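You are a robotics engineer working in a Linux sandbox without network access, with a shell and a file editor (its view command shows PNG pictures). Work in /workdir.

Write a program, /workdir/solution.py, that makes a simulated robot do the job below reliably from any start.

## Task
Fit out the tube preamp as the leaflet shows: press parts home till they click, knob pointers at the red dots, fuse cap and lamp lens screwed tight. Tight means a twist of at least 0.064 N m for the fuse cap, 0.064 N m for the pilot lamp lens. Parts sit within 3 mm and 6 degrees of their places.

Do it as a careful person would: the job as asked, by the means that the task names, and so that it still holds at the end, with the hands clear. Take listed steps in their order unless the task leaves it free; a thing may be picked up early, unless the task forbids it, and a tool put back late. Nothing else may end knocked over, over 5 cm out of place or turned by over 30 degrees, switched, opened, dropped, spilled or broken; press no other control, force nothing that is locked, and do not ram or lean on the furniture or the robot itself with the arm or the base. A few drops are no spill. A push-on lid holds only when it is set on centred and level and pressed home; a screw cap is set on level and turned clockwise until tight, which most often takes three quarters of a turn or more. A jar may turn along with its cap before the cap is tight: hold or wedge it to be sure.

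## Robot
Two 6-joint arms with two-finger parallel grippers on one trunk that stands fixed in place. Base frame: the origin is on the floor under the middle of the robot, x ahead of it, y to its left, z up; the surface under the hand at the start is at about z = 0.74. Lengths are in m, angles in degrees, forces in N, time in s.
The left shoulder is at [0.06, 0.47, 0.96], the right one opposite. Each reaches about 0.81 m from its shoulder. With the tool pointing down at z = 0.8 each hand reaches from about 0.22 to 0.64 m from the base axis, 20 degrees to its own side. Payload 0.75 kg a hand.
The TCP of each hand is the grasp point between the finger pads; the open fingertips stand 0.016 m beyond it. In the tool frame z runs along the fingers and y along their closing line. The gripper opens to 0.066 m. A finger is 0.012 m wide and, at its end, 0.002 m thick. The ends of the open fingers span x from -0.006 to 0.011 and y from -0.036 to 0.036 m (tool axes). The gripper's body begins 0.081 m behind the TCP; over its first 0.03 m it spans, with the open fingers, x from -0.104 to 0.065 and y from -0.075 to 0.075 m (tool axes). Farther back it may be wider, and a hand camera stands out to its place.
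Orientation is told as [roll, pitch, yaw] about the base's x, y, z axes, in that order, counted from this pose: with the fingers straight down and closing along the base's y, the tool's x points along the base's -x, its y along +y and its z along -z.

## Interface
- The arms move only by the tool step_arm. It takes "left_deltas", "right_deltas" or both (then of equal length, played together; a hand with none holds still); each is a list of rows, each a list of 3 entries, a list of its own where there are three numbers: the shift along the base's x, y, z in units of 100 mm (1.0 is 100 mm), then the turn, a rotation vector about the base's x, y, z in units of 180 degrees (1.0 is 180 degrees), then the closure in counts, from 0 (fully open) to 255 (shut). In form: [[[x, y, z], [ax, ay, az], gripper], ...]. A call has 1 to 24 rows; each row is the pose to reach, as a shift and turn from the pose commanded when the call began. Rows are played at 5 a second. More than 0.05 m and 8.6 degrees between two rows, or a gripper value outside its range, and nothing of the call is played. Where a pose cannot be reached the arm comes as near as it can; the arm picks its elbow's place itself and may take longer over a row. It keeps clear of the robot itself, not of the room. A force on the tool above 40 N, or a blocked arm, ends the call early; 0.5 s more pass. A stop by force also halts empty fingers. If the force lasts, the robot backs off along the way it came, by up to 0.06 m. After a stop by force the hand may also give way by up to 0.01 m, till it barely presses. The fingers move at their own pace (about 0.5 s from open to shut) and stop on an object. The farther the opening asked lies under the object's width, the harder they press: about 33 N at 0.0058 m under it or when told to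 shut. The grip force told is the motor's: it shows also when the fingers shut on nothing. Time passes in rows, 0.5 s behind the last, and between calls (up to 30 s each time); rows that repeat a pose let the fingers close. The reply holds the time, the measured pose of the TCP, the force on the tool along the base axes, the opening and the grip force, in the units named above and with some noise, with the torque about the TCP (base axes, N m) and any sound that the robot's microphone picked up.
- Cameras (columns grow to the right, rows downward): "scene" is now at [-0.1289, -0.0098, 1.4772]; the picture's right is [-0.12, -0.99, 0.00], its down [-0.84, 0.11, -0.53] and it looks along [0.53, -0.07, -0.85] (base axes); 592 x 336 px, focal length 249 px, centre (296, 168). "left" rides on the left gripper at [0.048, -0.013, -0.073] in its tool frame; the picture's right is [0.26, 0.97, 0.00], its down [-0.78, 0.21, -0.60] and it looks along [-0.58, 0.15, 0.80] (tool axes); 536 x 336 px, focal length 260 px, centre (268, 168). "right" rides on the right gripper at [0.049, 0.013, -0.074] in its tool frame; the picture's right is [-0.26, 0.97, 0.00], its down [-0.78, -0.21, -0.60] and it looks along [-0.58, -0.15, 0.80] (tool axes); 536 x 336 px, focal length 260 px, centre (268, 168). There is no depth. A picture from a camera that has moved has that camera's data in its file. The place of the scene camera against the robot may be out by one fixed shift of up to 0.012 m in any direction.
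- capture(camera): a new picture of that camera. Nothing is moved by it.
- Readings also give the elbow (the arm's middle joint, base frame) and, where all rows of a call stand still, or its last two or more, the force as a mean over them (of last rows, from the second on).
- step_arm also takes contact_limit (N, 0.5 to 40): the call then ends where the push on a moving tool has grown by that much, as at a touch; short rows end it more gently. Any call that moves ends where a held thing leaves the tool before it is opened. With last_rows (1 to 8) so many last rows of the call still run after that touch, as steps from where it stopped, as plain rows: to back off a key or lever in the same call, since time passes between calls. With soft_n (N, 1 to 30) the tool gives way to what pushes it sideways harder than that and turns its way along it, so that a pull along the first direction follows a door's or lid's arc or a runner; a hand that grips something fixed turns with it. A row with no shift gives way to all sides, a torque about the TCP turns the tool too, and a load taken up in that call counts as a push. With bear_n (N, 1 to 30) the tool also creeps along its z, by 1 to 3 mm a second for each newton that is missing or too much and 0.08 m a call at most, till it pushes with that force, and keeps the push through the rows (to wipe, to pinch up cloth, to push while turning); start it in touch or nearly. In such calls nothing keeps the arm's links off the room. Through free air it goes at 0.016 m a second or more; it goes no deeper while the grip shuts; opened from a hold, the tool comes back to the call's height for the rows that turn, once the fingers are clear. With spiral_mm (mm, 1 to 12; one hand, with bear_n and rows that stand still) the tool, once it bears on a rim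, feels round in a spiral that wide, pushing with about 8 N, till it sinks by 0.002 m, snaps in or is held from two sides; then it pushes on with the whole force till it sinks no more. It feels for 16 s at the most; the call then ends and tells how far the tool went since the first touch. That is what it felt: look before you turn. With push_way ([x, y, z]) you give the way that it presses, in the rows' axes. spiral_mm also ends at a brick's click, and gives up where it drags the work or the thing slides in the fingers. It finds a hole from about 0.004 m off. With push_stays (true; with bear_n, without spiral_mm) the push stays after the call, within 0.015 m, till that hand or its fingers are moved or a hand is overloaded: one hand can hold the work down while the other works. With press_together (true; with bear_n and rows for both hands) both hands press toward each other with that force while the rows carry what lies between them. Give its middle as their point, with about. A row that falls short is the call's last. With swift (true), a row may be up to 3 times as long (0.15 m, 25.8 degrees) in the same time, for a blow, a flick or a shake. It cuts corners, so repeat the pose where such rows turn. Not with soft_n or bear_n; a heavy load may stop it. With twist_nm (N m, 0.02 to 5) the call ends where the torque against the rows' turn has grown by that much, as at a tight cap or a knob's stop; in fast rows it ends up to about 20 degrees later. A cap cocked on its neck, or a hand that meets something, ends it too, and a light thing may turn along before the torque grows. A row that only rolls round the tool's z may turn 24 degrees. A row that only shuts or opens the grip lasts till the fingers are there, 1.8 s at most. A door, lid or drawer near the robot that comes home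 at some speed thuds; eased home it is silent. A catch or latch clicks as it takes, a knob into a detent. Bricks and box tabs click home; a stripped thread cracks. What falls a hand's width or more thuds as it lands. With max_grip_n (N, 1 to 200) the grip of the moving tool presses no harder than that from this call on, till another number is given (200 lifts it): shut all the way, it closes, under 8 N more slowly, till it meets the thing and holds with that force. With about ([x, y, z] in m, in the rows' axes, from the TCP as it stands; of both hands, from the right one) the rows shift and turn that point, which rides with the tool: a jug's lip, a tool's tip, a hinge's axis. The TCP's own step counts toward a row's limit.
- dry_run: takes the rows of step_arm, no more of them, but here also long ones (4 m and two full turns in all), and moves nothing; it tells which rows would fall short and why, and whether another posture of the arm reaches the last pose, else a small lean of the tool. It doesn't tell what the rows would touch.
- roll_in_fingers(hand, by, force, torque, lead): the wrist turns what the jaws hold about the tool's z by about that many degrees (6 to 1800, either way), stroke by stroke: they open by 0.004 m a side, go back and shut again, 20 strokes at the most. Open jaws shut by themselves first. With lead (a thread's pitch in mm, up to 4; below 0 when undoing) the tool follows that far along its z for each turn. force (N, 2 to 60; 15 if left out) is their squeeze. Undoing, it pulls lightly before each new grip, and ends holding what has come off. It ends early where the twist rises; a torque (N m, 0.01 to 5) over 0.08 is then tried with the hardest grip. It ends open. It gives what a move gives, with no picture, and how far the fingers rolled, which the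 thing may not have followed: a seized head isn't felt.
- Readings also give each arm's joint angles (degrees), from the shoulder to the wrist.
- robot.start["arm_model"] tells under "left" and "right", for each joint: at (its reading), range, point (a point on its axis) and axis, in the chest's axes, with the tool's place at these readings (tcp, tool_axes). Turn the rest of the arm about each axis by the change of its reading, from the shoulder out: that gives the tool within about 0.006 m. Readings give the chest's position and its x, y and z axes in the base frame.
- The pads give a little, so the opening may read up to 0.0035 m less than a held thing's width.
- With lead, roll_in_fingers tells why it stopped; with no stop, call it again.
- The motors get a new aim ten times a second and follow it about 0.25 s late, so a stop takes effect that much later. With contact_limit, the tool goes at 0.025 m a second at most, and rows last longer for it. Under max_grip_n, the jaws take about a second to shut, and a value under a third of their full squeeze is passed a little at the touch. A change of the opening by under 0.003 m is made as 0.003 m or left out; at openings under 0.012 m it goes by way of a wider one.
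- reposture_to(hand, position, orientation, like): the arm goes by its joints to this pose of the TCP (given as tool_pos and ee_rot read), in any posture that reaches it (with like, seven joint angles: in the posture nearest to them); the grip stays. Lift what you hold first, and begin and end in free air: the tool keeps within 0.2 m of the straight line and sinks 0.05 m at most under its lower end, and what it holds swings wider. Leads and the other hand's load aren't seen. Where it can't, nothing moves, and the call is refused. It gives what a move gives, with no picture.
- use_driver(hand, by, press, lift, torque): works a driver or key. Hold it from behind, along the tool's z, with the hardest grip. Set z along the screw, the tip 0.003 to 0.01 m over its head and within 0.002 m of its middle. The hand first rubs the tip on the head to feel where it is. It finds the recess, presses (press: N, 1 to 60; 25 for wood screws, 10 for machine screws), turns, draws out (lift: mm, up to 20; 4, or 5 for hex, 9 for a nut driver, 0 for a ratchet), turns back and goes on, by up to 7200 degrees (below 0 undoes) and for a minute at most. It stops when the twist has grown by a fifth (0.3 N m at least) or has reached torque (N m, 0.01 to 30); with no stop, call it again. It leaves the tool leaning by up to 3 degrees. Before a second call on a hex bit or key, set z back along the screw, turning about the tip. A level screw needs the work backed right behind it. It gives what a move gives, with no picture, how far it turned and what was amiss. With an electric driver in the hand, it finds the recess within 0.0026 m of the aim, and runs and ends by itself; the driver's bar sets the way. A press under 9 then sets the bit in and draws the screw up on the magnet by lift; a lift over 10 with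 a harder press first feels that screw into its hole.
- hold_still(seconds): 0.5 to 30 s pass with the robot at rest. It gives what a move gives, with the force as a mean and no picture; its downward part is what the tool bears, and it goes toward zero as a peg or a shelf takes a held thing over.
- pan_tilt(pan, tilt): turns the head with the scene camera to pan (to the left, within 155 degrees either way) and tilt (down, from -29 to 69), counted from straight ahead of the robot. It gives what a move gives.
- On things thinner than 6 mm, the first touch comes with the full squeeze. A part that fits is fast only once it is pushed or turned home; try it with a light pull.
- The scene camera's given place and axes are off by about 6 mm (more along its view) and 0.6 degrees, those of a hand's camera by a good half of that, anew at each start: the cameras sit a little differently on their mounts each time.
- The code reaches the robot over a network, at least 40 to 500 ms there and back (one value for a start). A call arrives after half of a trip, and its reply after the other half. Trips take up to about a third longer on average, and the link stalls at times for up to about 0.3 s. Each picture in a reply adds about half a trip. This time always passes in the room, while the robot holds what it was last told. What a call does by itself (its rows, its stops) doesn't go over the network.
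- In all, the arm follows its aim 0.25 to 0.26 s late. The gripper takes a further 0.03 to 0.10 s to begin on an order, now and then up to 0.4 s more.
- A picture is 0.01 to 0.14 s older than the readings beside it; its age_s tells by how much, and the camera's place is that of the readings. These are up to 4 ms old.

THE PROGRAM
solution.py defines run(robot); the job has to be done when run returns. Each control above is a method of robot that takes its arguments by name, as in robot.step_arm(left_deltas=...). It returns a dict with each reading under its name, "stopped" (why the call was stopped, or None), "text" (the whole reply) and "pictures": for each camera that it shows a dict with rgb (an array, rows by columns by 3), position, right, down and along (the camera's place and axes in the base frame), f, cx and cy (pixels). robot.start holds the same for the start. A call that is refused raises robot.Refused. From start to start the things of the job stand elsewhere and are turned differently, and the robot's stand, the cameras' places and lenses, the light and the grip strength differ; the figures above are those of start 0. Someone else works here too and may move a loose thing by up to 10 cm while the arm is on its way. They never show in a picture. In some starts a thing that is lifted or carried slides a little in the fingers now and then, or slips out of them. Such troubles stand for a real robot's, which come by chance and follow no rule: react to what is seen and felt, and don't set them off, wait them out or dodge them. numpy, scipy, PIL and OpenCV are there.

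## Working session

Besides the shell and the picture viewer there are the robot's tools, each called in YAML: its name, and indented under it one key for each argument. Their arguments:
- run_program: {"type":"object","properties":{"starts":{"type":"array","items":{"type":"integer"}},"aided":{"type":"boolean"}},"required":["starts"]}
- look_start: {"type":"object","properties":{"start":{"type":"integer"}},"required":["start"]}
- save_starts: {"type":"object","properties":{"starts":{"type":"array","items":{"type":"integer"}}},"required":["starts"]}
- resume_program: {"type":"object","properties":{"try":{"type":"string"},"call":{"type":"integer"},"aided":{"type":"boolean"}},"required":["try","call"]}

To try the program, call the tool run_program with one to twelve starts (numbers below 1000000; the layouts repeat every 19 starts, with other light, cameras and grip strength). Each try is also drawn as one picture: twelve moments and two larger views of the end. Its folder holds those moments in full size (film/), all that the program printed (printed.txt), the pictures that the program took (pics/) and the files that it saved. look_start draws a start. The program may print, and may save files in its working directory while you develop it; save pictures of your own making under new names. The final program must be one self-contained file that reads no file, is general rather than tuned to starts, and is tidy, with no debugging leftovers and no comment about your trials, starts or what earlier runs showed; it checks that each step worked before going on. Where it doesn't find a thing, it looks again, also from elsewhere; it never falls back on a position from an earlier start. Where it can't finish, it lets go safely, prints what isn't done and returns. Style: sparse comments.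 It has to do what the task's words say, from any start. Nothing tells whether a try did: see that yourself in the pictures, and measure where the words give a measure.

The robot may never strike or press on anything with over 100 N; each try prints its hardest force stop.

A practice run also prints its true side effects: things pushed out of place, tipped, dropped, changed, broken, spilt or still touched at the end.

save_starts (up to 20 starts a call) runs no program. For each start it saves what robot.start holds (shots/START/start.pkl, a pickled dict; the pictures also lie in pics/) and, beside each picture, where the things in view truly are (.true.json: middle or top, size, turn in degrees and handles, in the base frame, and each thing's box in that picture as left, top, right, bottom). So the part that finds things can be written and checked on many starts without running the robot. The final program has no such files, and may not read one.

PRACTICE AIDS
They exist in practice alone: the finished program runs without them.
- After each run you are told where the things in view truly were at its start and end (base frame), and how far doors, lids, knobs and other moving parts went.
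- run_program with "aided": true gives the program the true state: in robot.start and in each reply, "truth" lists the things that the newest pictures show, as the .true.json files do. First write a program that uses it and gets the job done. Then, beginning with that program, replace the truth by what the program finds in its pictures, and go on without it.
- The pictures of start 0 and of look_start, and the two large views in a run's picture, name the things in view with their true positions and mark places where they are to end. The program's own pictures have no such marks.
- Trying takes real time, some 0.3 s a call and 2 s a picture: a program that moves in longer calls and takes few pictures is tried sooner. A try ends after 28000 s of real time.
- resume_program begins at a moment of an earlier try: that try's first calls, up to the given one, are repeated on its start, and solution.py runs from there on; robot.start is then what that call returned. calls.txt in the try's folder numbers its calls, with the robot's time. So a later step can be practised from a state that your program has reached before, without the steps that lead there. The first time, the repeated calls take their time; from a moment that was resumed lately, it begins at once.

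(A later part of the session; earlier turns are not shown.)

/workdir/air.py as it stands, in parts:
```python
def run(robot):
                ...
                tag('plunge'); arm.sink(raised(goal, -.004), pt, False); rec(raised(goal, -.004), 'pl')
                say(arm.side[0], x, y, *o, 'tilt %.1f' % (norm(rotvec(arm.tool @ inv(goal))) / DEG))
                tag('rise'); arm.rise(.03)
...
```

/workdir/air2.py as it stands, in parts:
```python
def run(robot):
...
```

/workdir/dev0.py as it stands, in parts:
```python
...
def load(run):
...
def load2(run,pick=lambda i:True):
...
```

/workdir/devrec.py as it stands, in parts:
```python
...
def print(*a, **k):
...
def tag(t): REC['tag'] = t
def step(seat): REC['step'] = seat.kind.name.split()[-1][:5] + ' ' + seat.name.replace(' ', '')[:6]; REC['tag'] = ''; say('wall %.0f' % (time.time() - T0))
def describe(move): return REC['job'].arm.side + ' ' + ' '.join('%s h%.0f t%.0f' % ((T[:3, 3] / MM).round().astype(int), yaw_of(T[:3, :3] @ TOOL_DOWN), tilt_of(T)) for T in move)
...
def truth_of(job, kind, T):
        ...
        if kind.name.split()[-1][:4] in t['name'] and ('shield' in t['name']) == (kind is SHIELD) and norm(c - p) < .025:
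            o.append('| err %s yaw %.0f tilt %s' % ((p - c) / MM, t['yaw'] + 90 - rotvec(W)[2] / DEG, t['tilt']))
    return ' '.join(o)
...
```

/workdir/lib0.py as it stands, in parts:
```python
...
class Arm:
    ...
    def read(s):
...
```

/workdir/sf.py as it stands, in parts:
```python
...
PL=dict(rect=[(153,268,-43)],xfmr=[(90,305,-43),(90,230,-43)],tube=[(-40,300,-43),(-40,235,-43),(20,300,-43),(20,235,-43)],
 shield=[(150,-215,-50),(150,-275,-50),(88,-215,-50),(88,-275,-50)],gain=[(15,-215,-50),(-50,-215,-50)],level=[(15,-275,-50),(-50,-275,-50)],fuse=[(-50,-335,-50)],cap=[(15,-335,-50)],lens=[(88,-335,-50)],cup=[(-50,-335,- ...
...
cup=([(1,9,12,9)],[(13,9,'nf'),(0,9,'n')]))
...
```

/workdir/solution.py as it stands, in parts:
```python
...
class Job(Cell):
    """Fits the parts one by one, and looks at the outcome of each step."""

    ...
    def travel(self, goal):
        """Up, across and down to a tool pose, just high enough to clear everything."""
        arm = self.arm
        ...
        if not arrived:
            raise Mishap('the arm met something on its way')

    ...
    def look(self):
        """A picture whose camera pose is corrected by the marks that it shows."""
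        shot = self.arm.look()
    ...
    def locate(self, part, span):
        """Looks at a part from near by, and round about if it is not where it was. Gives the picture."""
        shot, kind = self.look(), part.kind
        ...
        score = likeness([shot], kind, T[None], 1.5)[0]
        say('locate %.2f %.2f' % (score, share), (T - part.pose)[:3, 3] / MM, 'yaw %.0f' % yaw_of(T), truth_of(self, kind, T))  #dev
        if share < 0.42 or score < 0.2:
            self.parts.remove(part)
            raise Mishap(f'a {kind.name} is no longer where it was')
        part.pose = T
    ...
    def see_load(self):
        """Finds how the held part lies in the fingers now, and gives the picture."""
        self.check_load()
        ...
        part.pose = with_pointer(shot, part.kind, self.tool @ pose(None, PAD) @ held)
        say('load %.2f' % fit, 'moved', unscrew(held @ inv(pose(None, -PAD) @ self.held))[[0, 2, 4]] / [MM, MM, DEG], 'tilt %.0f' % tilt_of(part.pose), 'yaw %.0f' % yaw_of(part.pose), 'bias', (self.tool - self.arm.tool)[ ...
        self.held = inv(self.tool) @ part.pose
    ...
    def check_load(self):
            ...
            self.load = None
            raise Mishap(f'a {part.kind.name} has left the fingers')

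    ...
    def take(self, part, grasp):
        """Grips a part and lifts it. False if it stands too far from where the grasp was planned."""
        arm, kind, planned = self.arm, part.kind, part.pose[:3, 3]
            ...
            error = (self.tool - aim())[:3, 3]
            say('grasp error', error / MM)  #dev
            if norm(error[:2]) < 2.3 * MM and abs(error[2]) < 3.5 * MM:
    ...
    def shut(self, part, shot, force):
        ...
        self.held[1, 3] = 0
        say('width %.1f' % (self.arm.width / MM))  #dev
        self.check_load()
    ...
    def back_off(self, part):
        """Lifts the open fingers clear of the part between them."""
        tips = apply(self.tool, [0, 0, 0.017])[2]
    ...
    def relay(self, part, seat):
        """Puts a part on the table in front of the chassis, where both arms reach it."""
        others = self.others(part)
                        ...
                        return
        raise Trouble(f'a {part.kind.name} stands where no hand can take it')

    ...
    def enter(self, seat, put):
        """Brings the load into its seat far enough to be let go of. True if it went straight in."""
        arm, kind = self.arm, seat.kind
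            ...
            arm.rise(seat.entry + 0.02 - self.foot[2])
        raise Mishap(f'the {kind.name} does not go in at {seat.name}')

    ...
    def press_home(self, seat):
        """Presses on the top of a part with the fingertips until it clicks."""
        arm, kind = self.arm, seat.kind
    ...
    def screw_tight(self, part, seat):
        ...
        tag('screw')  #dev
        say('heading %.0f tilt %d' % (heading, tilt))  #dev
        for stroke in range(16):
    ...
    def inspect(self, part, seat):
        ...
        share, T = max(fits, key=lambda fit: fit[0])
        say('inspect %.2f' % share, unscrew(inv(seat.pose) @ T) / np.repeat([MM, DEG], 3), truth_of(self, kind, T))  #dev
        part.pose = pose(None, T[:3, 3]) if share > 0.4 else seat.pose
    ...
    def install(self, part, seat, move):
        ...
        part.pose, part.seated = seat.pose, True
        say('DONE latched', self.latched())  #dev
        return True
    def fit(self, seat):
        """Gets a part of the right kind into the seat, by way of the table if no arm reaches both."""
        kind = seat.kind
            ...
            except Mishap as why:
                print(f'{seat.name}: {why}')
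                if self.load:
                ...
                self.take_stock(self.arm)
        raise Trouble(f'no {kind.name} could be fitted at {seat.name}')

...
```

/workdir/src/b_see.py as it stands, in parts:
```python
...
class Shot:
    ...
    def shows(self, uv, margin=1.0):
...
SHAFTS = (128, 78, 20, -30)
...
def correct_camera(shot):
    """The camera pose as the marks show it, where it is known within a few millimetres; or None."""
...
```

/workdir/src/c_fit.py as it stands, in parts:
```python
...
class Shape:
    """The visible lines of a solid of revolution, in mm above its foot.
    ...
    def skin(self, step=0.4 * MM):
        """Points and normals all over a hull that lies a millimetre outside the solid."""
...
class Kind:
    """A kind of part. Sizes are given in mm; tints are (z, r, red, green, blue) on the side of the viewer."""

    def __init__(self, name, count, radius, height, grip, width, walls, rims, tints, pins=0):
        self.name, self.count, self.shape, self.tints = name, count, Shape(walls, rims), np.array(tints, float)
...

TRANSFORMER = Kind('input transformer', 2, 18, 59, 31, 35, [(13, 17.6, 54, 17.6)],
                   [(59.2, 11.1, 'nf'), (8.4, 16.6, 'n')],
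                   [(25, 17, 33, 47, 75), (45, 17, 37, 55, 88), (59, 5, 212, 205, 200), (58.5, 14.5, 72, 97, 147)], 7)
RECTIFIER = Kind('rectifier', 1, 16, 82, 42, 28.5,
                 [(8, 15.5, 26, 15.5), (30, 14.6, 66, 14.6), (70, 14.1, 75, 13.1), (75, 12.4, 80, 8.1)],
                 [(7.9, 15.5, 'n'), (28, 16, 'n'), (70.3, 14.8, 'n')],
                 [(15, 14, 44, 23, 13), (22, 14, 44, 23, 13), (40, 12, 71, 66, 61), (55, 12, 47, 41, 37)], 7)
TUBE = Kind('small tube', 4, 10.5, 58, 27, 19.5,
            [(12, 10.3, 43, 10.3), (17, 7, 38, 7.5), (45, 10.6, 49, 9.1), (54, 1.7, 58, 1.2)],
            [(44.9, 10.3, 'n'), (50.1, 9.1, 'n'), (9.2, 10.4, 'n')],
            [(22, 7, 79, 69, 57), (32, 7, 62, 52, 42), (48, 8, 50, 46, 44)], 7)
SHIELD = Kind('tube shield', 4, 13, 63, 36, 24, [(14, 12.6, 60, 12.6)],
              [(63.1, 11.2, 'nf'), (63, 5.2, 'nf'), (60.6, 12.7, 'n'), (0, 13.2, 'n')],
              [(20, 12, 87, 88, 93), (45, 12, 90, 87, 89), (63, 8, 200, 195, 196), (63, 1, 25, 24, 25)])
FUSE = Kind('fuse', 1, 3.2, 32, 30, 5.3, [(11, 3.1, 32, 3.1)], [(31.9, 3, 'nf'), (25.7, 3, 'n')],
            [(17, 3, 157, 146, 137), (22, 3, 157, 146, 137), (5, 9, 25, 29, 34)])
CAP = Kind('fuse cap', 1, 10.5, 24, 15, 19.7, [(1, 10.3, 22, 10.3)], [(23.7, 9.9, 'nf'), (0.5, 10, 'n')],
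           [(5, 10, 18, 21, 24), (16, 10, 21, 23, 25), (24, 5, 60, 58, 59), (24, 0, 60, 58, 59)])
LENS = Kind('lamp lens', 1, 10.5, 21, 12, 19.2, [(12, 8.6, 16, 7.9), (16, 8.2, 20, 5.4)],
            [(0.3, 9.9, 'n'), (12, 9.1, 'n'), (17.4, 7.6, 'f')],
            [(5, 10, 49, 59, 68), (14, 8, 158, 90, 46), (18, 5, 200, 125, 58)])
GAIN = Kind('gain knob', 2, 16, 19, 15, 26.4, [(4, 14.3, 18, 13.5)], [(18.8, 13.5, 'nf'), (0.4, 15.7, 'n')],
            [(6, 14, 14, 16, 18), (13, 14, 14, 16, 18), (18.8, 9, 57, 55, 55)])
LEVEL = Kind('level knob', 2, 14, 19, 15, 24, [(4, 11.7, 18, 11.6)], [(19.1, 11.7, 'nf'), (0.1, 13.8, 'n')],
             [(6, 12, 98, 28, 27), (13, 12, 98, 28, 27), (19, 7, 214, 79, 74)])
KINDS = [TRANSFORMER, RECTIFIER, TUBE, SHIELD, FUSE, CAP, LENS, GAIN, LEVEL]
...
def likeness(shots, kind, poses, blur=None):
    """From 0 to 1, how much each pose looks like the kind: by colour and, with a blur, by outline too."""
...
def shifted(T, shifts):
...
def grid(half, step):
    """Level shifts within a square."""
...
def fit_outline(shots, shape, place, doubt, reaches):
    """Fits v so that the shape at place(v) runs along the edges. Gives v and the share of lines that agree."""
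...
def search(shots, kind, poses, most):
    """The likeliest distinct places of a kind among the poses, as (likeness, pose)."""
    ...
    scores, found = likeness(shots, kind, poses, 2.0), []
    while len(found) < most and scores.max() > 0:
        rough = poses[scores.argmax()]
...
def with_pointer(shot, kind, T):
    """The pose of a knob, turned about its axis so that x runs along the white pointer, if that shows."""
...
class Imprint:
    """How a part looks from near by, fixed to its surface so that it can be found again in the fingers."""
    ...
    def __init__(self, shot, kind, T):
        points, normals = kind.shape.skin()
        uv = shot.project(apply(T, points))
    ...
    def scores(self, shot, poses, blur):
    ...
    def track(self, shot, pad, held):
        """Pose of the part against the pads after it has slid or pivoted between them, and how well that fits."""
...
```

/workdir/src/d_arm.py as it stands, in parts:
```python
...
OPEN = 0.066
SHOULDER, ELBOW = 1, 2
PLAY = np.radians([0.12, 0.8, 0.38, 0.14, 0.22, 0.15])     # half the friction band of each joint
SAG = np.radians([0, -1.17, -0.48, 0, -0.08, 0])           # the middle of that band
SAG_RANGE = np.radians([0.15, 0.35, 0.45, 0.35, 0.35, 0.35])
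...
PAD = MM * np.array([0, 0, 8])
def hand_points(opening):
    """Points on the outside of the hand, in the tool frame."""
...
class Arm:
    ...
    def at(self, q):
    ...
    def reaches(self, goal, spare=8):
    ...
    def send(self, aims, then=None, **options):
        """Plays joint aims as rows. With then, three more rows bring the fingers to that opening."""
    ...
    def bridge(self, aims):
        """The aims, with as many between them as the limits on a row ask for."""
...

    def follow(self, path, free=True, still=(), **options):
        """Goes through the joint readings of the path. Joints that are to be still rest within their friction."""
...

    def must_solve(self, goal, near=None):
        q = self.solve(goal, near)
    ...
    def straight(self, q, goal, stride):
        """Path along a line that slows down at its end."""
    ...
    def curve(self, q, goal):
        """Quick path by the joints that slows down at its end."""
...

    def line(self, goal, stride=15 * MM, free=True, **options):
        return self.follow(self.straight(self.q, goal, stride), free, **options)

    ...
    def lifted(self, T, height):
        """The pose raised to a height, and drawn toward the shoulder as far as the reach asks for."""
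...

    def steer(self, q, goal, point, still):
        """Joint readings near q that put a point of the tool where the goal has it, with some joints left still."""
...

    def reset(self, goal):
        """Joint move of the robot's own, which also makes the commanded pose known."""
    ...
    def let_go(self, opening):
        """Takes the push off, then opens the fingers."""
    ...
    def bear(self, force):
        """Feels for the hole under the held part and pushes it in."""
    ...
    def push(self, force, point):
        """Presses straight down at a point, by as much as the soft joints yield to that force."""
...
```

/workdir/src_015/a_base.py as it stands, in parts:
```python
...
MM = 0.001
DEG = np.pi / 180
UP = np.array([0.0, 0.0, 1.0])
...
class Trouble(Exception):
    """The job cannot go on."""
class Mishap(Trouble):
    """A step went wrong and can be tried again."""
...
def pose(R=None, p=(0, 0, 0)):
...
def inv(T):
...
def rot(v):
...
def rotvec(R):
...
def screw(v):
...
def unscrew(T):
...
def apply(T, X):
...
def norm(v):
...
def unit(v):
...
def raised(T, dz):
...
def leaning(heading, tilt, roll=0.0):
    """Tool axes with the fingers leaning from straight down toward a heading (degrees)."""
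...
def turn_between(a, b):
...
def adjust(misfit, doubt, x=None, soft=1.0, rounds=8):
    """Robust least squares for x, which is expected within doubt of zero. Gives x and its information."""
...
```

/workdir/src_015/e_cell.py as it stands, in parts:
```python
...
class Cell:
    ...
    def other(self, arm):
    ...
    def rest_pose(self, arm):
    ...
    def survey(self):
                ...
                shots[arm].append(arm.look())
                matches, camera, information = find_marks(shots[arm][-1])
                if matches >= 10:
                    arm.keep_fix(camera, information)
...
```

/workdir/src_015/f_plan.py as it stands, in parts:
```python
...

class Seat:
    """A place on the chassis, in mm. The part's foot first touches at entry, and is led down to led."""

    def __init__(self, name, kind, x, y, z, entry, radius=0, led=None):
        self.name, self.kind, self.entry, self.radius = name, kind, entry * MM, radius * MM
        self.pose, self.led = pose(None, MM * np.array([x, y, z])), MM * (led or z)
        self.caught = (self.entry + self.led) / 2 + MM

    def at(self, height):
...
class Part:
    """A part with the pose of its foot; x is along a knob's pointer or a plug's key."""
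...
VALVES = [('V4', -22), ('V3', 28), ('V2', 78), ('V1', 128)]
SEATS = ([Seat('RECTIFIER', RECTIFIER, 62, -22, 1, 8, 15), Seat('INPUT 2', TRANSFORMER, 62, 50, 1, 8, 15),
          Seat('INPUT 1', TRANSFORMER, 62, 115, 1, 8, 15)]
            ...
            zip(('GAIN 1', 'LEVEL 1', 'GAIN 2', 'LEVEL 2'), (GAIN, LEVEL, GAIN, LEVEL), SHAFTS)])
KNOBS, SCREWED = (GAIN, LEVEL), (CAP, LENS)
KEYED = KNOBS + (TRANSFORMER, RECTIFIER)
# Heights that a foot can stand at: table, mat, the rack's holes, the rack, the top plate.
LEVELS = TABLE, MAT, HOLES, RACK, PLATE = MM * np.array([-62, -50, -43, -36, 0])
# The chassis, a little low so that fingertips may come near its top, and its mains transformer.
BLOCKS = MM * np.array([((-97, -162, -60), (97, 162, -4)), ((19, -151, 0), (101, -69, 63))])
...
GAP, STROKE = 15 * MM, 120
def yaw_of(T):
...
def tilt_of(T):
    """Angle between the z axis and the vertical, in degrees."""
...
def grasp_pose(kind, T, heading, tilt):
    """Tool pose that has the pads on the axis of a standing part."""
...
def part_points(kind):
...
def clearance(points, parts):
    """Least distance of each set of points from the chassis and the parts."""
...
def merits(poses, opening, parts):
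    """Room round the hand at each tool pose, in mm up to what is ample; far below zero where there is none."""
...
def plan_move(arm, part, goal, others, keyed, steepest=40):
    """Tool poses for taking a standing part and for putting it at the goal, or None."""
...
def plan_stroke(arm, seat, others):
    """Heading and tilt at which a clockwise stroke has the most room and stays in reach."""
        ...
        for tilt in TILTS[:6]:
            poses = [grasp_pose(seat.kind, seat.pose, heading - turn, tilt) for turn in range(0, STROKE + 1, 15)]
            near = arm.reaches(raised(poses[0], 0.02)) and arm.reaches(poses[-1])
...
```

```bash
cd /workdir && python3 - <<'F'
def sub(f,a,b,n=1):
    s=open(f).read(); assert s.count(a)>=1,(f,a); open(f,'w').write(s.replace(a,b))
def between(f,a,b,new):
    s=open(f).read(); i=s.index(a); j=s.index(b,i); open(f,'w').write(s[:i]+new+s[j:])
A='src/d_arm.py'
sub(A,"SHOULDER, ELBOW = 1, 2\n","ELBOW = np.arange(6) == 2\n")
between(A,"    def follow(","    def must_solve",'''    def follow(self, path, free=True, still=False):
        """Goes through the joint readings of the path. Joints that are to be still rest within their friction."""
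        moving = np.logical_not(still)
        aims, q, turned_at, rest = [], self.q, self.q, self.aim - 0.6 * PLAY * self.drag
        for target in path:
            drag = moving * np.where(np.abs(target - q) > 0.02 * DEG, np.sign(target - q), self.drag)
            turned_at, self.drag, q = np.where(drag == self.drag, turned_at, q), drag, target
            aims.append(np.where(moving, target + self.trim + PLAY * self.drag, rest))
        done = self.send(self.bridge(aims))
        if done and free:
            short = q - self.q
            telling = moving & (((self.q - turned_at) * self.drag > 0.1 * DEG) | (short * self.drag > 0))
            self.trim = SAG + np.clip(self.trim - SAG + 0.2 * short * telling, -SAG_RANGE, SAG_RANGE)
        return done

''')
sub(A,'''    def line(self, goal, stride=15 * MM, free=True, **options):
        return self.follow(self.straight(self.q, goal, stride), free, **options)''','''    def line(self, goal, stride=15 * MM, free=True):
        return self.follow(self.straight(self.q, goal, stride), free)''')
between(A,"    def steer(","    def reset(",'''    def steer(self, q, goal, point):
        """Joint readings with the elbow as in q that put a point of the tool where the goal has it."""
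        def misfit(v):
            T = self.at(q + v)
            return np.r_[(apply(T, point) - apply(goal, point)) / (0.1 * MM), rotvec(T @ inv(goal)) / (0.4 * DEG)]

        return q + adjust(misfit, np.where(ELBOW, 1e-5, 1), soft=1e9)[0]

    def above(self, goal, point, height):
        """The pose from which the hand can sink onto the goal with a still elbow."""
        return self.at(self.steer(self.must_solve(goal), raised(goal, height), point))

    def sink(self, goal, point, free=True):
        """Brings a point of the tool straight down to its place. The elbow stays still, for it moves in jerks."""
        if norm(rotvec(self.at(self.steer(self.q, goal, point)) @ inv(goal))) > 2 * DEG:
            self.line(self.above(goal, point, (apply(self.tool, point) - apply(goal, point))[2]))
        gap = (apply(self.tool, point) - apply(goal, point))[2]
        heights = np.linspace(gap, 0, int(abs(gap) / ((7 if free else 3) * MM)) + 2)[1:]
        return self.follow([self.steer(self.q, raised(goal, height), point) for height in heights], free, ELBOW)

''')
sub(A,"PLAY = np.radians([0.12, 0.8, 0.38, 0.14, 0.22, 0.15])     #","PLAY = np.radians([0.14, 0.8, 0.34, 0.08, 0.13, 0.10])     #")
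sub(A,"SAG = np.radians([0, -1.17, -0.48, 0, -0.08, 0])           #","SAG = np.radians([0, -1.2, -0.32, 0, -0.14, 0])            #")
E='src/e_cell.py'
sub(E,"matches, camera, information = find_marks","marks, camera, information = find_marks"); sub(E,"if matches >= 10:","if len(marks) >= 10:")
C='src/c_fit.py'
between(C,"    def __init__(self, name, count","TRANSFORMER =",'''    def __init__(self, name, count, radius, height, grip, width, walls, rims, tints, cup=([], [])):
        self.name, self.count, self.tints = name, count, np.array(tints, float)
        self.radius, self.height, self.grip, self.width = MM * np.array([radius, height, grip, width])
        self.bare, self.shape = Shape(walls, rims), Shape(walls + cup[0], rims + cup[1])


''')
sub(C,"147)], 7)","147)])"); sub(C,"41, 37)], 7)","41, 37)])"); sub(C,"46, 44)], 7)","46, 44)])")
sub(C,"FUSE = Kind('fuse', 1, 3.2, 32, 30, 5.3,","FUSE = Kind('fuse', 1, 3.2, 32, 23, 5.3,")
sub(C,"(5, 9, 25, 29, 34)])","(5, 9, 25, 29, 34)],\n            cup=([(1, 9, 9, 9.2)], [(10, 9.2, 'nf'), (0, 8.8, 'n')]))")
sub(C,"kind.shape.skin()","kind.bare.skin()")
P='src/f_plan.py'
between(P,"class Seat:","    def at(",'''class Seat:
    """A place on the chassis, in mm. The part's foot first touches at entry, is in at caught, and is led down to led."""

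    def __init__(self, name, kind, x, y, z, entry, caught, led, radius=0):
        self.name, self.kind, self.pose = name, kind, pose(None, MM * np.array([x, y, z]))
        self.entry, self.caught, self.led, self.radius = MM * np.array([entry, caught, led, radius])

''')
between(P,"SEATS = (","KNOBS, SCREWED",'''SEATS = ([Seat(name, kind, 62, y, 1, 8, 5.5, 1, 15) for name, kind, y in
          (('RECTIFIER', RECTIFIER, -22), ('INPUT 2', TRANSFORMER, 50), ('INPUT 1', TRANSFORMER, 115))]
         + [Seat(name, TUBE, 2, y, 1, 8, 5.5, 1, 12) for name, y in VALVES]
         + [Seat(name, SHIELD, 2, y, 0.5, 59, 43, 26) for name, y in VALVES]
         + [Seat('FUSE', FUSE, -58, -131, 0, 21, 16.5, 13, 10), Seat('POWER', LENS, -58, -83, 2, 15, 9.5, 4, 8),
            Seat('FUSE', CAP, -58, -131, 12.3, 31, 19, 14)]
         + [Seat(name, kind, -62, y, 3, 12, 8.5, 3, 4) for name, kind, y in
            zip(('GAIN 1', 'LEVEL 1', 'GAIN 2', 'LEVEL 2'), (GAIN, LEVEL, GAIN, LEVEL), SHAFTS)])
''')
sub(P,"poses = [grasp_pose(seat.kind, seat.pose, heading - turn, tilt)","poses = [grasp_pose(seat.kind, seat.at(seat.led), heading - turn, tilt)")
F
cat > src/g_job.py <<'F'


# ---------------------------------------------------------------- the job

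# Views of loose parts: the point looked at, from the middle of their area, and its distance in mm, then rise and turn.
STOCK_VIEWS = [((0, 0, -30), 280, 57, 0), ((10, -25, -30), 270, 54, 40), ((10, -15, -30), 270, 54, -40),
               ((120, -5, -20), 240, 48, 0)]
AREAS = MM * np.array([(0, 270, 0), (-180, 110, 0), (-110, 380, 0)])
RELAYS = MM * np.array([(-185, y) for y in (-50, -100, 0, -150, 50)])
TURNING_GRIP, TIGHT = 20, 0.1
HARD = 0  #dev


class Job(Cell):
    """Fits the parts one by one, and looks at the outcome of each step."""

    def __init__(self, robot):
        super().__init__(robot)
        self.parts, self.arm = [], self.left
        self.load = self.held = self.imprint = self.lost = None
        self.bias = np.eye(4)

    def others(self, part):
        return [other for other in self.parts if other is not part]

    def missing(self, kind):
        return kind.count - sum(part.kind is kind for part in self.parts)

    def nearest_arms(self, point):
        return sorted(self.arms, key=lambda arm: arm.distance(point))

    @property
    def tool(self):
        return self.bias @ self.arm.tool

    @property
    def foot(self):
        return (self.tool @ self.held)[:3, 3]

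    # ------------------------------------------------------------ moving

    def use(self, arm):
        if arm is not self.arm:
            self.travel(self.rest_pose(self.arm))
            self.arm = arm

    def travel(self, goal):
        """Up, across and down to a tool pose, just high enough to clear everything."""
        arm = self.arm
        if arm.astray:
            arm.rise(0.02)
        points = hand_points(max(arm.opening, arm.width))
        if self.load:
            points = np.r_[points, apply(self.held, part_points(self.load.kind))]
        for height in np.arange(min(arm.tool[2, 3], goal[2, 3], 0.2), 0.21, 8 * MM):
            up = arm.straight(arm.q, arm.lifted(arm.tool, height), 20 * MM)
            across = arm.curve(up[-1], arm.lifted(goal, height))
            swept = np.array([apply(arm.at(q), points) for q in np.linspace(up[-1], across[-1], 3 * len(across))])
            if min(clearance(swept, self.others(self.load)).min(), swept[..., 2].min() - RACK) > 13 * MM:
                break
        down = arm.straight(across[-1], goal, 15 * MM) if height > goal[2, 3] else []
        self.bias = np.eye(4)
        arrived = arm.follow(up + across + down)
        if self.load:
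            self.check_load()
        if not arrived:
            raise Mishap('the arm met something on its way')

    def sink(self, goal, point, free=True):
        """Comes down onto a tool pose, with the error that the marks last showed taken off."""
        self.arm.sink(inv(self.bias) @ goal, point, free)

    def back_off(self, part):
        """Lifts the open fingers clear of the part between them."""
        tips = apply(self.tool, [0, 0, 0.017])[2]
        self.arm.rise(max(part.pose[2, 3] + part.kind.height + 0.016 - tips, 0.015))

    # ------------------------------------------------------------ looking

    def look(self):
        """A picture whose camera pose is corrected by the marks that it shows."""
        shot = self.arm.look()
        camera = correct_camera(shot)
        if camera is not None:
            self.bias = camera @ inv(shot.camera)
        shot.camera = self.bias @ shot.camera
        return shot

    def view(self, target, distance, rise, turn):
        arm = self.arm
        heading = arm.heading(target) + turn
        R = leaning(heading, 57 - rise)
        goal = pose(R, target - distance * leaning(heading, 90 - rise)[:, 2] - R @ arm.mount[:3, 3])
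        arm.opening = OPEN
        self.travel(arm.lifted(goal, 0))
        return self.look()

    def stand(self, shots, kind, T):
        """Refined pose of a standing part, on the level that suits it."""
        shift, _ = fit_outline(shots, kind.shape, lambda v: pose(None, v) @ T, [4 * MM] * 3, (4, 2.5, 1.5))
        T = pose(None, shift) @ T
        T[2, 3] = LEVELS[np.abs(LEVELS - T[2, 3]).argmin()]
        shift, _ = fit_outline(shots, kind.shape, lambda v: pose(None, (*v, 0)) @ T, [3 * MM] * 2, (2.5, 1.5))
        T = pose(None, (*shift, 0)) @ T
        for shot in shots:
            T = with_pointer(shot, kind, T)
        return T

    def take_stock(self, arm, middle):
        """Looks at the area round a point from several sides, and notes the loose parts that stand there."""
        self.use(arm)
        tag('stock')  #dev
        shots = [self.view(middle + MM * np.array(target) * [1, arm.sign, 1], distance * MM, rise, turn)
                 for target, distance, rise, turn in STOCK_VIEWS]
        self.note_stock(shots, middle + MM * np.array([30, 20 * arm.sign, 0]))

    def note_stock(self, shots, middle):
        self.parts = [part for part in self.parts if part.seated or norm((part.pose[:3, 3] - middle)[:2]) > 0.15
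                      or likeness(shots, part.kind, shifted(part.pose, grid(3 * MM, MM)), 1.2).max() > 0.25]
        spots = middle + grid(0.18, 3 * MM)
        inside = (np.abs(spots[:, :2]) < BLOCKS[0, 1, :2]).all(1)
        spots = np.concatenate([spots[inside]] + [spots[~inside] + UP * z for z in (TABLE, MAT, HOLES)])
        poses = shifted(np.eye(4), spots[clearance(spots[:, None] + UP * 0.01, self.parts) > 8 * MM])
        found = [(score, kind, T) for kind in KINDS if self.missing(kind)
                 for score, T in search(shots, kind, poses, self.missing(kind) + 2)]
        for score, kind, T in sorted(found, key=lambda entry: -entry[0]):
            if score > 0.36 and self.missing(kind) and clearance(apply(T, [UP * 0.01]), self.parts) > 0.7 * kind.radius:
                self.parts.append(Part(kind, self.stand(shots, kind, T)))
                say('found %.2f' % score, kind.name, self.parts[-1].pose[:3, 3] / MM)  #dev

    def seek(self, kind):
        """Looks for missing parts: where one was lost, then beside the chassis, then farther off."""
        places = [(arm, area * [1, arm.sign, 1]) for area in AREAS for arm in (self.arm, self.other(self.arm))]
        if self.lost is not None:
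            places.insert(0, (self.nearest_arms(self.lost)[0], self.lost * [1, 1, 0]))
        self.lost = None
        for arm, middle in places:
            self.take_stock(arm, middle)
            if not self.missing(kind):
                break

    def lose(self, part, why):
        self.parts.remove(part)
        self.lost = self.foot if self.load else part.pose[:3, 3]
        self.load = None
        raise Mishap(f'a {part.kind.name} {why}')

    def locate(self, part, span, earlier=()):
        """Looks at a part from near by, and round about if it is not where it was. Gives the picture."""
        shot, kind = self.look(), part.kind

        def refine(T):
            shift, share = fit_outline([*earlier, shot], kind.shape, lambda v: pose(None, v) @ T, [2 * MM] * 3, (6, 4, 3, 2))
            return share, with_pointer(shot, kind, pose(None, shift) @ T)

        share, T = refine(part.pose)
        for _, rough in search([shot], kind, shifted(part.pose, grid(span, 1.5 * MM)), 1) if share < 0.6 else ():
            share, T = max((share, T), refine(rough), key=lambda fit: fit[0])
        score = likeness([shot], kind, T[None], 1.5)[0]
        say('locate %.2f %.2f' % (score, share), (T - part.pose)[:3, 3] / MM, 'yaw %.0f' % yaw_of(T), truth_of(self, kind, T))  #dev
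        if share < 0.42 or score < 0.2:
            self.lose(part, 'is no longer where it was')
        part.pose = T
        return shot

    def see_load(self):
        """Finds how the held part lies in the fingers now, and gives the picture."""
        self.check_load()
        shot, part = self.look(), self.load
        held, fit = self.imprint.track(shot, self.tool @ pose(None, PAD), pose(None, -PAD) @ self.held)
        part.pose = with_pointer(shot, part.kind, self.tool @ pose(None, PAD) @ held)
        say('load %.2f' % fit, 'moved', unscrew(held @ inv(pose(None, -PAD) @ self.held))[[0, 2, 4]] / [MM, MM, DEG], 'tilt %.0f' % tilt_of(part.pose), 'yaw %.0f' % yaw_of(part.pose), 'bias', (self.tool - self.arm.tool)[:3, 3] / MM, truth_of(self, part.kind, part.pose))  #dev
        self.held = inv(self.tool) @ part.pose
        return shot

    def check_load(self):
        if self.arm.width < 0.5 * self.load.kind.width:
            self.lose(self.load, 'has left the fingers')

    def inspect(self, part, seat):
        """Looks at a part that has been let go of in its seat. Gives how it sits there, or None if it does not."""
        shot, kind = self.look(), part.kind
        fits = []
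        for lift in (0, 3 * MM, 7 * MM):
            T = raised(seat.pose, lift)
            v, share = fit_outline([shot], kind.bare, lambda v: T @ screw(np.r_[v, 0]), [MM, MM, 2 * MM, DEG, DEG], (5, 3, 2))
            fits.append((share, with_pointer(shot, kind, T @ screw(np.r_[v, 0]))))
        share, T = max(fits, key=lambda fit: fit[0])
        say('inspect %.2f' % share, unscrew(inv(seat.pose) @ T) / np.repeat([MM, DEG], 3), truth_of(self, kind, T))  #dev
        part.pose = T if share > 0.45 else seat.pose
        return inv(seat.pose) @ T if share > 0.45 else None

    # ------------------------------------------------------------ taking and putting

    def take(self, part, grasp):
        """Grips a part and lifts it. False if it stands too far from where the grasp was planned."""
        arm, kind, planned = self.arm, part.kind, part.pose[:3, 3]

        def aim():
            return pose(None, part.pose[:3, 3] - planned) @ grasp

        arm.opening = kind.width + GAP
        tag('pre')  #dev
        self.travel(arm.above(grasp, PAD, max(0.045, kind.height - kind.grip + 0.024)))
        first = self.locate(part, 21 * MM)
        tag('at')  #dev
        for attempt in range(4):
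            if norm(part.pose[:3, 3] - planned) > 7 * MM:
                return False
            self.sink(aim(), PAD)
            shot = self.locate(part, 9 * MM, [first])
            error = apply(self.tool, PAD) - apply(aim(), PAD)
            say('grasp error', error / MM)  #dev
            if norm(error[:2]) < (2.5 + 0.4 * attempt) * MM and abs(error[2]) < (3.2 + 0.4 * attempt) * MM:
                break
            arm.rise(0.022)
        else:
            return False
        tag('shut')  #dev
        self.imprint = Imprint(shot, kind, part.pose)
        self.shut(part, 200)
        self.load, self.held = part, inv(self.tool) @ part.pose
        axis = self.held[:3, 2]
        self.held[:3, :3] = turn_between(axis, unit(axis * [1, 0, 1])) @ self.held[:3, :3]
        self.held[1, 3] = 0
        self.imprint = Imprint(self.see_load(), kind, part.pose)
        tag('lift')  #dev
        arm.line(raised(arm.tool, 0.02), 4 * MM, free=False)
        self.check_load()
        return True

    def shut(self, part, force):
        arm = self.arm
        arm.send([], 0, max_grip_n=force)
        say('width %.1f' % (arm.width / MM))  #dev
        if abs(arm.width - part.kind.width) > 4 * MM:
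            arm.let_go(arm.width + GAP + part.kind.width / 2)
            self.lose(part, 'was not between the fingers')

    def holding(self, goal, put):
        """The tool pose that has the load at a goal. A part without a key is turned as suits the planned tool pose."""
        keyed = self.load.kind in KEYED and goal[2, 3] > RACK
        return goal @ pose(rot(UP * DEG * (0 if keyed else yaw_of(put @ self.held @ inv(goal))))) @ inv(self.held)

    def carry(self, goal, put, height):
        tag('high')  #dev
        self.travel(self.arm.above(self.holding(goal, put), self.held[:3, 3], height))
        self.see_load()

    def lower(self, goal, put):
        tag('down')  #dev
        say('from', (self.foot - goal[:3, 3]) / MM)  #dev
        self.sink(self.holding(goal, put), self.held[:3, 3], free=False)
        say('lowered', (self.foot - goal[:3, 3]) / MM, 'tilt %.1f' % tilt_of(self.tool @ self.held), 'F', self.arm.force)  #dev
        self.check_load()

    def release(self):
        self.arm.let_go(self.load.kind.width + GAP)
        self.load = None

    def set_down(self, goal, put):
        part = self.load
        self.carry(goal, put, 0.018)
        self.lower(raised(goal, -4 * MM), put)
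        part.pose = pose(rot(UP * yaw_of(self.tool @ self.held) * DEG), np.r_[self.foot[:2], goal[2, 3]])
        self.release()
        self.back_off(part)

    def free_spots(self, part):
        return [spot for spot in RELAYS if clearance(np.array([[*spot, TABLE + 0.01]]), self.others(part)) > 0.04]

    def put_aside(self):
        """Stands the load on the table in front of the chassis."""
        self.arm.rise(0.02)
        spot = min((np.r_[spot, TABLE] for spot in self.free_spots(self.load)), key=self.arm.distance)
        self.set_down(pose(None, spot), pose(leaning(self.arm.heading(spot), max(tilt_of(self.held), 5))))

    def relay(self, part):
        """Puts a part on the table in front of the chassis, where both arms reach it."""
        for turn in sorted(range(-160, 181, 20), key=abs) if part.kind in KEYED else (0,):
            for spot in self.free_spots(part)[:2]:
                for arm in self.nearest_arms(part.pose[:3, 3]):
                    goal = pose(rot(UP * turn * DEG), (*spot, TABLE))
                    move = plan_move(arm, part, goal, self.others(part), part.kind in KEYED)
                    if move:
                        self.use(arm)
                        say('relay', describe(move))  #dev
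                        if self.take(part, move[0]):
                            self.set_down(goal, move[1])
                        return
        raise Trouble(f'a {part.kind.name} stands where no hand can take it')

    # ------------------------------------------------------------ fitting

    def latched(self):
        return self.arm.heard.count('snap') > self.arm.heard.count('pop')

    def enter(self, seat, put):
        """Brings the load into its seat far enough to be let go of. True if it went straight in."""
        arm, kind = self.arm, seat.kind
        goal, clear = seat.at(seat.led - 2 * MM), seat.entry + 14 * MM
        self.carry(goal, put, clear - goal[2, 3])
        for attempt in range(16 if kind is FUSE else 8):
            aside = 0.6 * MM * np.sqrt(max(attempt - 1, 0)) * rot(UP * 2.4 * attempt)[0]
            self.lower(pose(None, aside) @ goal, put)
            if self.foot[2] > seat.caught and kind is not FUSE:
                arm.push(3, self.foot)
                say('nudged', (self.foot - seat.pose[:3, 3]) / MM, 'F', arm.force)  #dev
            feel = self.foot[2] > seat.caught and kind is not FUSE and attempt % 3 == 2
            if feel:
                arm.bear(6)
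            if self.foot[2] < seat.caught or feel or self.latched():
                self.see_load()
                say('entered', (self.foot - seat.pose[:3, 3]) / MM, 'F', arm.force)  #dev
                if self.latched() or (self.foot[2] < seat.caught and norm((self.foot - seat.pose[:3, 3])[:2]) < 6 * MM):
                    return not feel
            tag('high')  #dev
            arm.rise(clear - self.foot[2])
            self.see_load()
        raise Mishap(f'the {kind.name} does not go in')

    def push_until_click(self, point, forces):
        for force in forces:
            if self.latched() or not self.arm.push(force, point):
                break
            say('push', force, self.tool[:3, 3] / MM, self.arm.force)  #dev

    def press_home(self, part, seat):
        """Presses on the top of a part with the fingertips until it clicks."""
        arm, kind = self.arm, seat.kind
        top = seat.pose[:3, 3] + UP * (kind.height - 6.5 * MM * (kind is TUBE))
        headings = arm.heading(top) + np.arange(-60, 61, 15)
        poses = [pose(leaning(heading, tilt), top) @ pose(None, (-5 * MM * (tilt > 0), 0, -16.5 * MM))
                 for tilt in TILTS for heading in headings]
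        merit = merits(poses, 12 * MM, [other for other in self.parts if norm((other.pose - seat.pose)[:2, 3]) > 0.01])
        merit -= (0.2 * TILTS[:, None] + 0.04 * np.abs(headings - arm.heading(top))).ravel()
        goal = next((poses[k] for k in np.argsort(-merit) if arm.reaches(poses[k], 10)), poses[-1])
        tips = apply(inv(goal), top)
        tag('press')  #dev
        say('goal', describe([goal]))  #dev
        arm.opening = 0 if kind is FUSE else 12 * MM
        self.travel(arm.above(goal, tips, 0.028))
        self.look()
        self.sink(raised(goal, -MM), tips, free=False)
        say('touch', (apply(self.tool, tips) - top) / MM, arm.force)  #dev
        self.push_until_click(top, (8, 14, 20) if kind is FUSE else (8, 14, 20, 25, 30))
        say('pressed', (apply(self.tool, tips) - top) / MM, arm.force)  #dev
        arm.rise(0.03)
        arm.send([], kind.width + GAP)
        tag('after')  #dev

    def twist(self, seat, heading, tilt, turn, lift):
        """Turns the hand about the axis of a seat, from a heading on."""
        arm, q, path = self.arm, self.arm.q, []
        for angle in np.linspace(0, turn, int(abs(turn) / 7.6) + 2)[1:]:
            q = arm.must_solve(inv(self.bias) @ grasp_pose(seat.kind, seat.at(seat.led + lift), heading + angle, tilt), q)
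            path.append(q)
        arm.follow(path, False)

    def screw_tight(self, part, seat):
        """Turns a part clockwise until it is down and the fingers slip on it at more than the twist asked for."""
        arm, kind, twists = self.arm, seat.kind, []
        heading, tilt = plan_stroke(arm, seat, self.others(part))
        start = grasp_pose(kind, seat.at(seat.led), heading, tilt)
        tag('screw')  #dev
        say('heading %.0f tilt %d' % (heading, tilt))  #dev
        for stroke in range(24):
            error = apply(self.tool, PAD) - apply(start, PAD)
            say('start', error / MM)  #dev
            if arm.astray or not stroke or norm(error[:2]) > 3.5 * MM or abs(error[2]) > 4 * MM:
                self.back_off(part)
                arm.line(arm.above(start, PAD, 0.028))
                self.look()
                self.sink(start, PAD)
            self.shut(part, TURNING_GRIP)
            self.twist(seat, heading, tilt, -STROKE, -2 * MM)
            twists.append(-arm.torque @ self.tool[:3, 2])
            say('stroke %.2f' % twists[-1], 'F', arm.force, 'w %.1f' % (arm.width / MM), (apply(self.tool, PAD) - apply(start, PAD)) / MM)  #dev
            arm.let_go(kind.width + GAP)
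            if sum(twist > TIGHT for twist in twists[-4:]) >= 3:
                sits = self.inspect(part, seat)
                if sits is not None and sits[2, 3] < 1.2 * MM:
                    for _ in range(HARD):  #dev
                        self.twist(seat, heading - STROKE, tilt, STROKE, MM); self.shut(part, 200); self.twist(seat, heading, tilt, -STROKE, -2 * MM)  #dev
                        say('HARD stroke %.2f' % (-arm.torque @ self.tool[:3, 2])); arm.let_go(kind.width + GAP); self.inspect(part, seat)  #dev
                    return
            if not arm.astray:
                self.twist(seat, heading - STROKE, tilt, STROKE, MM)
        raise Trouble(f'the {kind.name} does not come tight')

    def install(self, part, seat, move):
        arm, kind = self.arm, seat.kind
        if not self.take(part, move[0]):
            return False
        arm.heard = ''
        if self.enter(seat, move[1]) and kind in KEYED + (TUBE,):
            self.push_until_click(self.foot, (8, 14, 19))
        self.release()
        tag('after')  #dev
        sits = self.inspect(part, seat)
        if kind in SCREWED:
            self.screw_tight(part, seat)
        self.back_off(part)
        for _ in range(1 if kind is FUSE else 3):
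            if kind not in SCREWED and not self.latched():
                self.press_home(part, seat)
                sits = self.inspect(part, seat)
        part.pose, part.seated = seat.pose, True
        say('DONE latched', self.latched(), 'sits', sits is not None)  #dev
        return True

    def plan(self, seat, loose):
        """An arm, a part and the move that takes it straight to the seat, or None."""
        for part in loose:
            for arm in self.nearest_arms(seat.pose[:3, 3]):
                move = plan_move(arm, part, seat.at(seat.led), self.others(part), seat.kind in KEYED,
                                 40 if seat.kind is RECTIFIER else 28)
                if move:
                    return arm, part, move
        return None

    def fit(self, seat):
        """Gets a part of the right kind into the seat, by way of the table if no arm reaches both."""
        kind = seat.kind
        for _ in range(8):
            step(seat)  #dev
            try:
                if self.missing(kind):
                    self.seek(kind)
                loose = sorted((part for part in self.parts if part.kind is kind and not part.seated),
                               key=lambda part: min(arm.distance(part.pose[:3, 3]) for arm in self.arms))
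                if not loose:
                    break
                plan = self.plan(seat, loose)
                if not plan:
                    self.relay(loose[0])
                    continue
                arm, part, move = plan
                self.use(arm)
                say('move', describe(move))  #dev
                if self.install(part, seat, move):
                    return
            except Mishap as why:
                print(f'{seat.name}: {why}')
                if self.load:
                    self.put_aside()
                else:
                    self.arm.rise(0.04)
        raise Trouble(f'no {kind.name} could be fitted at {seat.name}')
F
cat > t9.py <<'F'
from dev0 import *
from multiprocessing import Pool
import time
from sf import PL
NM=dict(zip('xfmr rect tube shield fuse cap lens gain level'.split(),KINDS))
say=lambda *a:0
def one(run):
    S=load2(run,lambda d:d['tag']=='' and d['step']!=''); o=[]
    for side in('left','right'):
        sh=[s for s in S if s.side==side][:4]
        if len(sh)<4: continue
        for s in sh:
            c=correct_camera(s); s.camera=s.camera if c is None else c
        j=Job.__new__(Job); j.parts=[]; sg=1 if side=='left' else -1; L=[]
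        globals()['say']=lambda *a:L.append(a); import dev0; dev0.say=globals()['say']
        t=time.process_time(); j.note_stock(sh,np.array([.03,.29*sg,0])); t=time.process_time()-t
        x=''
        for a,p in zip(L,j.parts):
            n=[k for k in NM if NM[k] is p.kind][0]; e=min(norm(np.array(q)-p.pose[:3,3]/MM) for q in PL[n]); x+=' %s %s/%.0f'%(n,a[0][-3:],e)
        o.append('%s %s %d %.0fs'%(run[-2:],side,len(j.parts),t)+x)
    return o
with Pool(2) as p:
    for o in p.map(one,['015_start11','015_start13','015_start14','015_start15','015_start16','016_start16','016_start15']): print('\n'.join(o))
F
time python3 t9.py
```

```text
11 left 7 5s xfmr .77/0 xfmr .73/0 rect .54/1 tube .48/0 tube .47/0 tube .46/7 tube .42/0
11 right 11 5s cap .65/0 level .64/0 gain .64/0 shield .64/0 shield .62/0 shield .62/0 level .61/0 shield .57/0 fuse .57/0 lens .56/0 gain .46/0
13 left 7 5s xfmr .75/0 xfmr .75/0 tube .51/0 tube .50/0 rect .48/1 tube .46/0 tube .44/0
13 right 11 5s cap .62/1 shield .61/2 level .61/1 gain .59/2 level .59/1 shield .59/2 lens .56/1 shield .55/2 shield .53/2 fuse .51/0 gain .49/1
14 left 7 5s xfmr .74/2 xfmr .70/1 tube .49/1 rect .49/2 tube .48/1 tube .47/0 tube .45/7
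14 right 11 5s cap .65/0 shield .63/0 shield .62/1 level .61/0 gain .61/1 shield .61/0 level .58/0 lens .57/1 shield .55/1 fuse .53/1 gain .49/0
15 left 7 5s xfmr .75/0 xfmr .72/0 tube .50/0 rect .49/1 tube .48/0 tube .47/0 tube .47/0
15 right 11 5s level .56/7 level .56/5 cap .55/7 shield .53/0 gain .51/4 shield .51/4 lens .50/7 shield .48/1 shield .47/2 gain .45/7 fuse .43/7
16 left 7 5s xfmr .75/0 xfmr .71/0 tube .49/1 tube .48/1 rect .45/1 tube .42/0 tube .42/0
16 right 11 5s shield .61/2 cap .60/1 shield .57/2 level .57/1 shield .55/1 level .55/1 gain .53/2 lens .51/1 shield .49/0 fuse .48/0 gain .42/13


real	0m32.001s
user	0m49.975s
sys	0m2.822s
```

```bash
cd /workdir && cat > ed.py <<'F'
def sub(f,a,b):
    s=open(f).read(); assert s.count(a)>=1,(f,a); open(f,'w').write(s.replace(a,b))
def between(f,a,b,new):
    s=open(f).read(); i=s.index(a); j=s.index(b,i); open(f,'w').write(s[:i]+new+s[j:])
A,B,C,E,P,J='src/d_arm.py','src/b_see.py','src/c_fit.py','src/e_cell.py','src/f_plan.py','src/g_job.py'
F
python3 - <<'F'
from ed import *
between(J,"    def stand(","    def take_stock(","")
between(J,"        spots = middle + grid(0.18","    def seek(",'''        spots = middle + grid(0.18, 3 * MM)
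        inside = (np.abs(spots[:, :2]) < BLOCKS[0, 1, :2]).all(1)
        found = []
        for level in (TABLE, MAT, HOLES, PLATE):
            free = (inside == (level == PLATE)) & (clearance(spots[:, None] + UP * (level + 0.01), self.parts) > 8 * MM)
            poses = shifted(np.eye(4), spots[free] + UP * level)
            found += [(score - 0.04 * (level != (HOLES if kind in PINNED else MAT)), kind, T)
                      for kind in KINDS if self.missing(kind) and free.any()
                      for score, T in search(shots, kind, poses, self.missing(kind) + 1)]
        for score, kind, T in sorted(found, key=lambda entry: -entry[0]):
            if score > 0.34 and self.missing(kind) and clearance(apply(T, [UP * 0.01]), self.parts) > 0.7 * kind.radius:
                for shot in shots:
                    T = with_pointer(shot, kind, T)
                self.parts.append(Part(kind, T))
                say('found %.2f' % score, kind.name, T[:3, 3] / MM)  #dev

''')
sub(P,"KNOBS, SCREWED = (GAIN, LEVEL), (CAP, LENS)\n","KNOBS, SCREWED, PINNED = (GAIN, LEVEL), (CAP, LENS), (TRANSFORMER, RECTIFIER, TUBE)\n")
sub(P,"LEVELS = TABLE, MAT","TABLE, MAT")
sub(J,"kind in KEYED + (TUBE,)","kind in KNOBS + PINNED")
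sub(C,"while len(found) < most and scores.max() > 0:","while len(found) < most and scores.max() > 0.2:")
F
sed -i "s/x+=' %s %s\/%.0f'%(n,a\[0\]\[-3:\],e)/x+=' %s %s\/%.0f'%(n,a[0][-3:],e)/" t9.py; time python3 t9.py
```

```text
11 left 7 10s xfmr .77/0 xfmr .73/0 rect .54/0 tube .48/1 tube .47/0 tube .47/0 tube .42/0
11 right 11 11s cap .65/0 level .64/0 gain .64/0 shield .64/1 shield .62/0 shield .62/1 level .61/0 shield .57/0 fuse .57/0 lens .56/0 gain .49/1
13 left 7 9s xfmr .75/0 xfmr .75/0 tube .51/0 tube .50/0 rect .48/1 tube .46/0 tube .44/1
13 right 11 10s cap .62/1 shield .61/1 level .61/1 gain .59/1 level .59/1 shield .59/1 lens .56/1 shield .55/2 shield .53/0 fuse .51/0 gain .49/1
14 left 7 10s xfmr .74/2 xfmr .70/2 tube .49/1 rect .49/1 tube .48/1 tube .47/1 tube .46/1
14 right 11 10s cap .65/0 shield .63/1 shield .62/1 level .61/0 gain .61/1 shield .61/0 level .58/1 lens .57/1 shield .55/1 fuse .53/1 gain .49/1
15 left 7 10s xfmr .75/1 xfmr .72/1 tube .50/0 rect .49/2 tube .48/0 tube .47/1 tube .47/0
15 right 11 10s level .56/4 shield .53/2 cap .52/4 level .52/7 gain .51/4 shield .51/4 shield .48/3 lens .47/5 shield .47/2 gain .45/6 fuse .40/5
16 left 7 10s xfmr .75/1 xfmr .71/1 tube .49/0 tube .48/1 rect .45/0 tube .42/1 tube .42/0
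16 right 11 10s shield .61/1 cap .60/1 shield .57/0 gain .56/2 level .56/0 level .55/1 shield .55/2 lens .53/2 shield .49/1 fuse .48/1 gain .46/2


real	1m3.614s
user	1m38.395s
sys	0m5.969s
```

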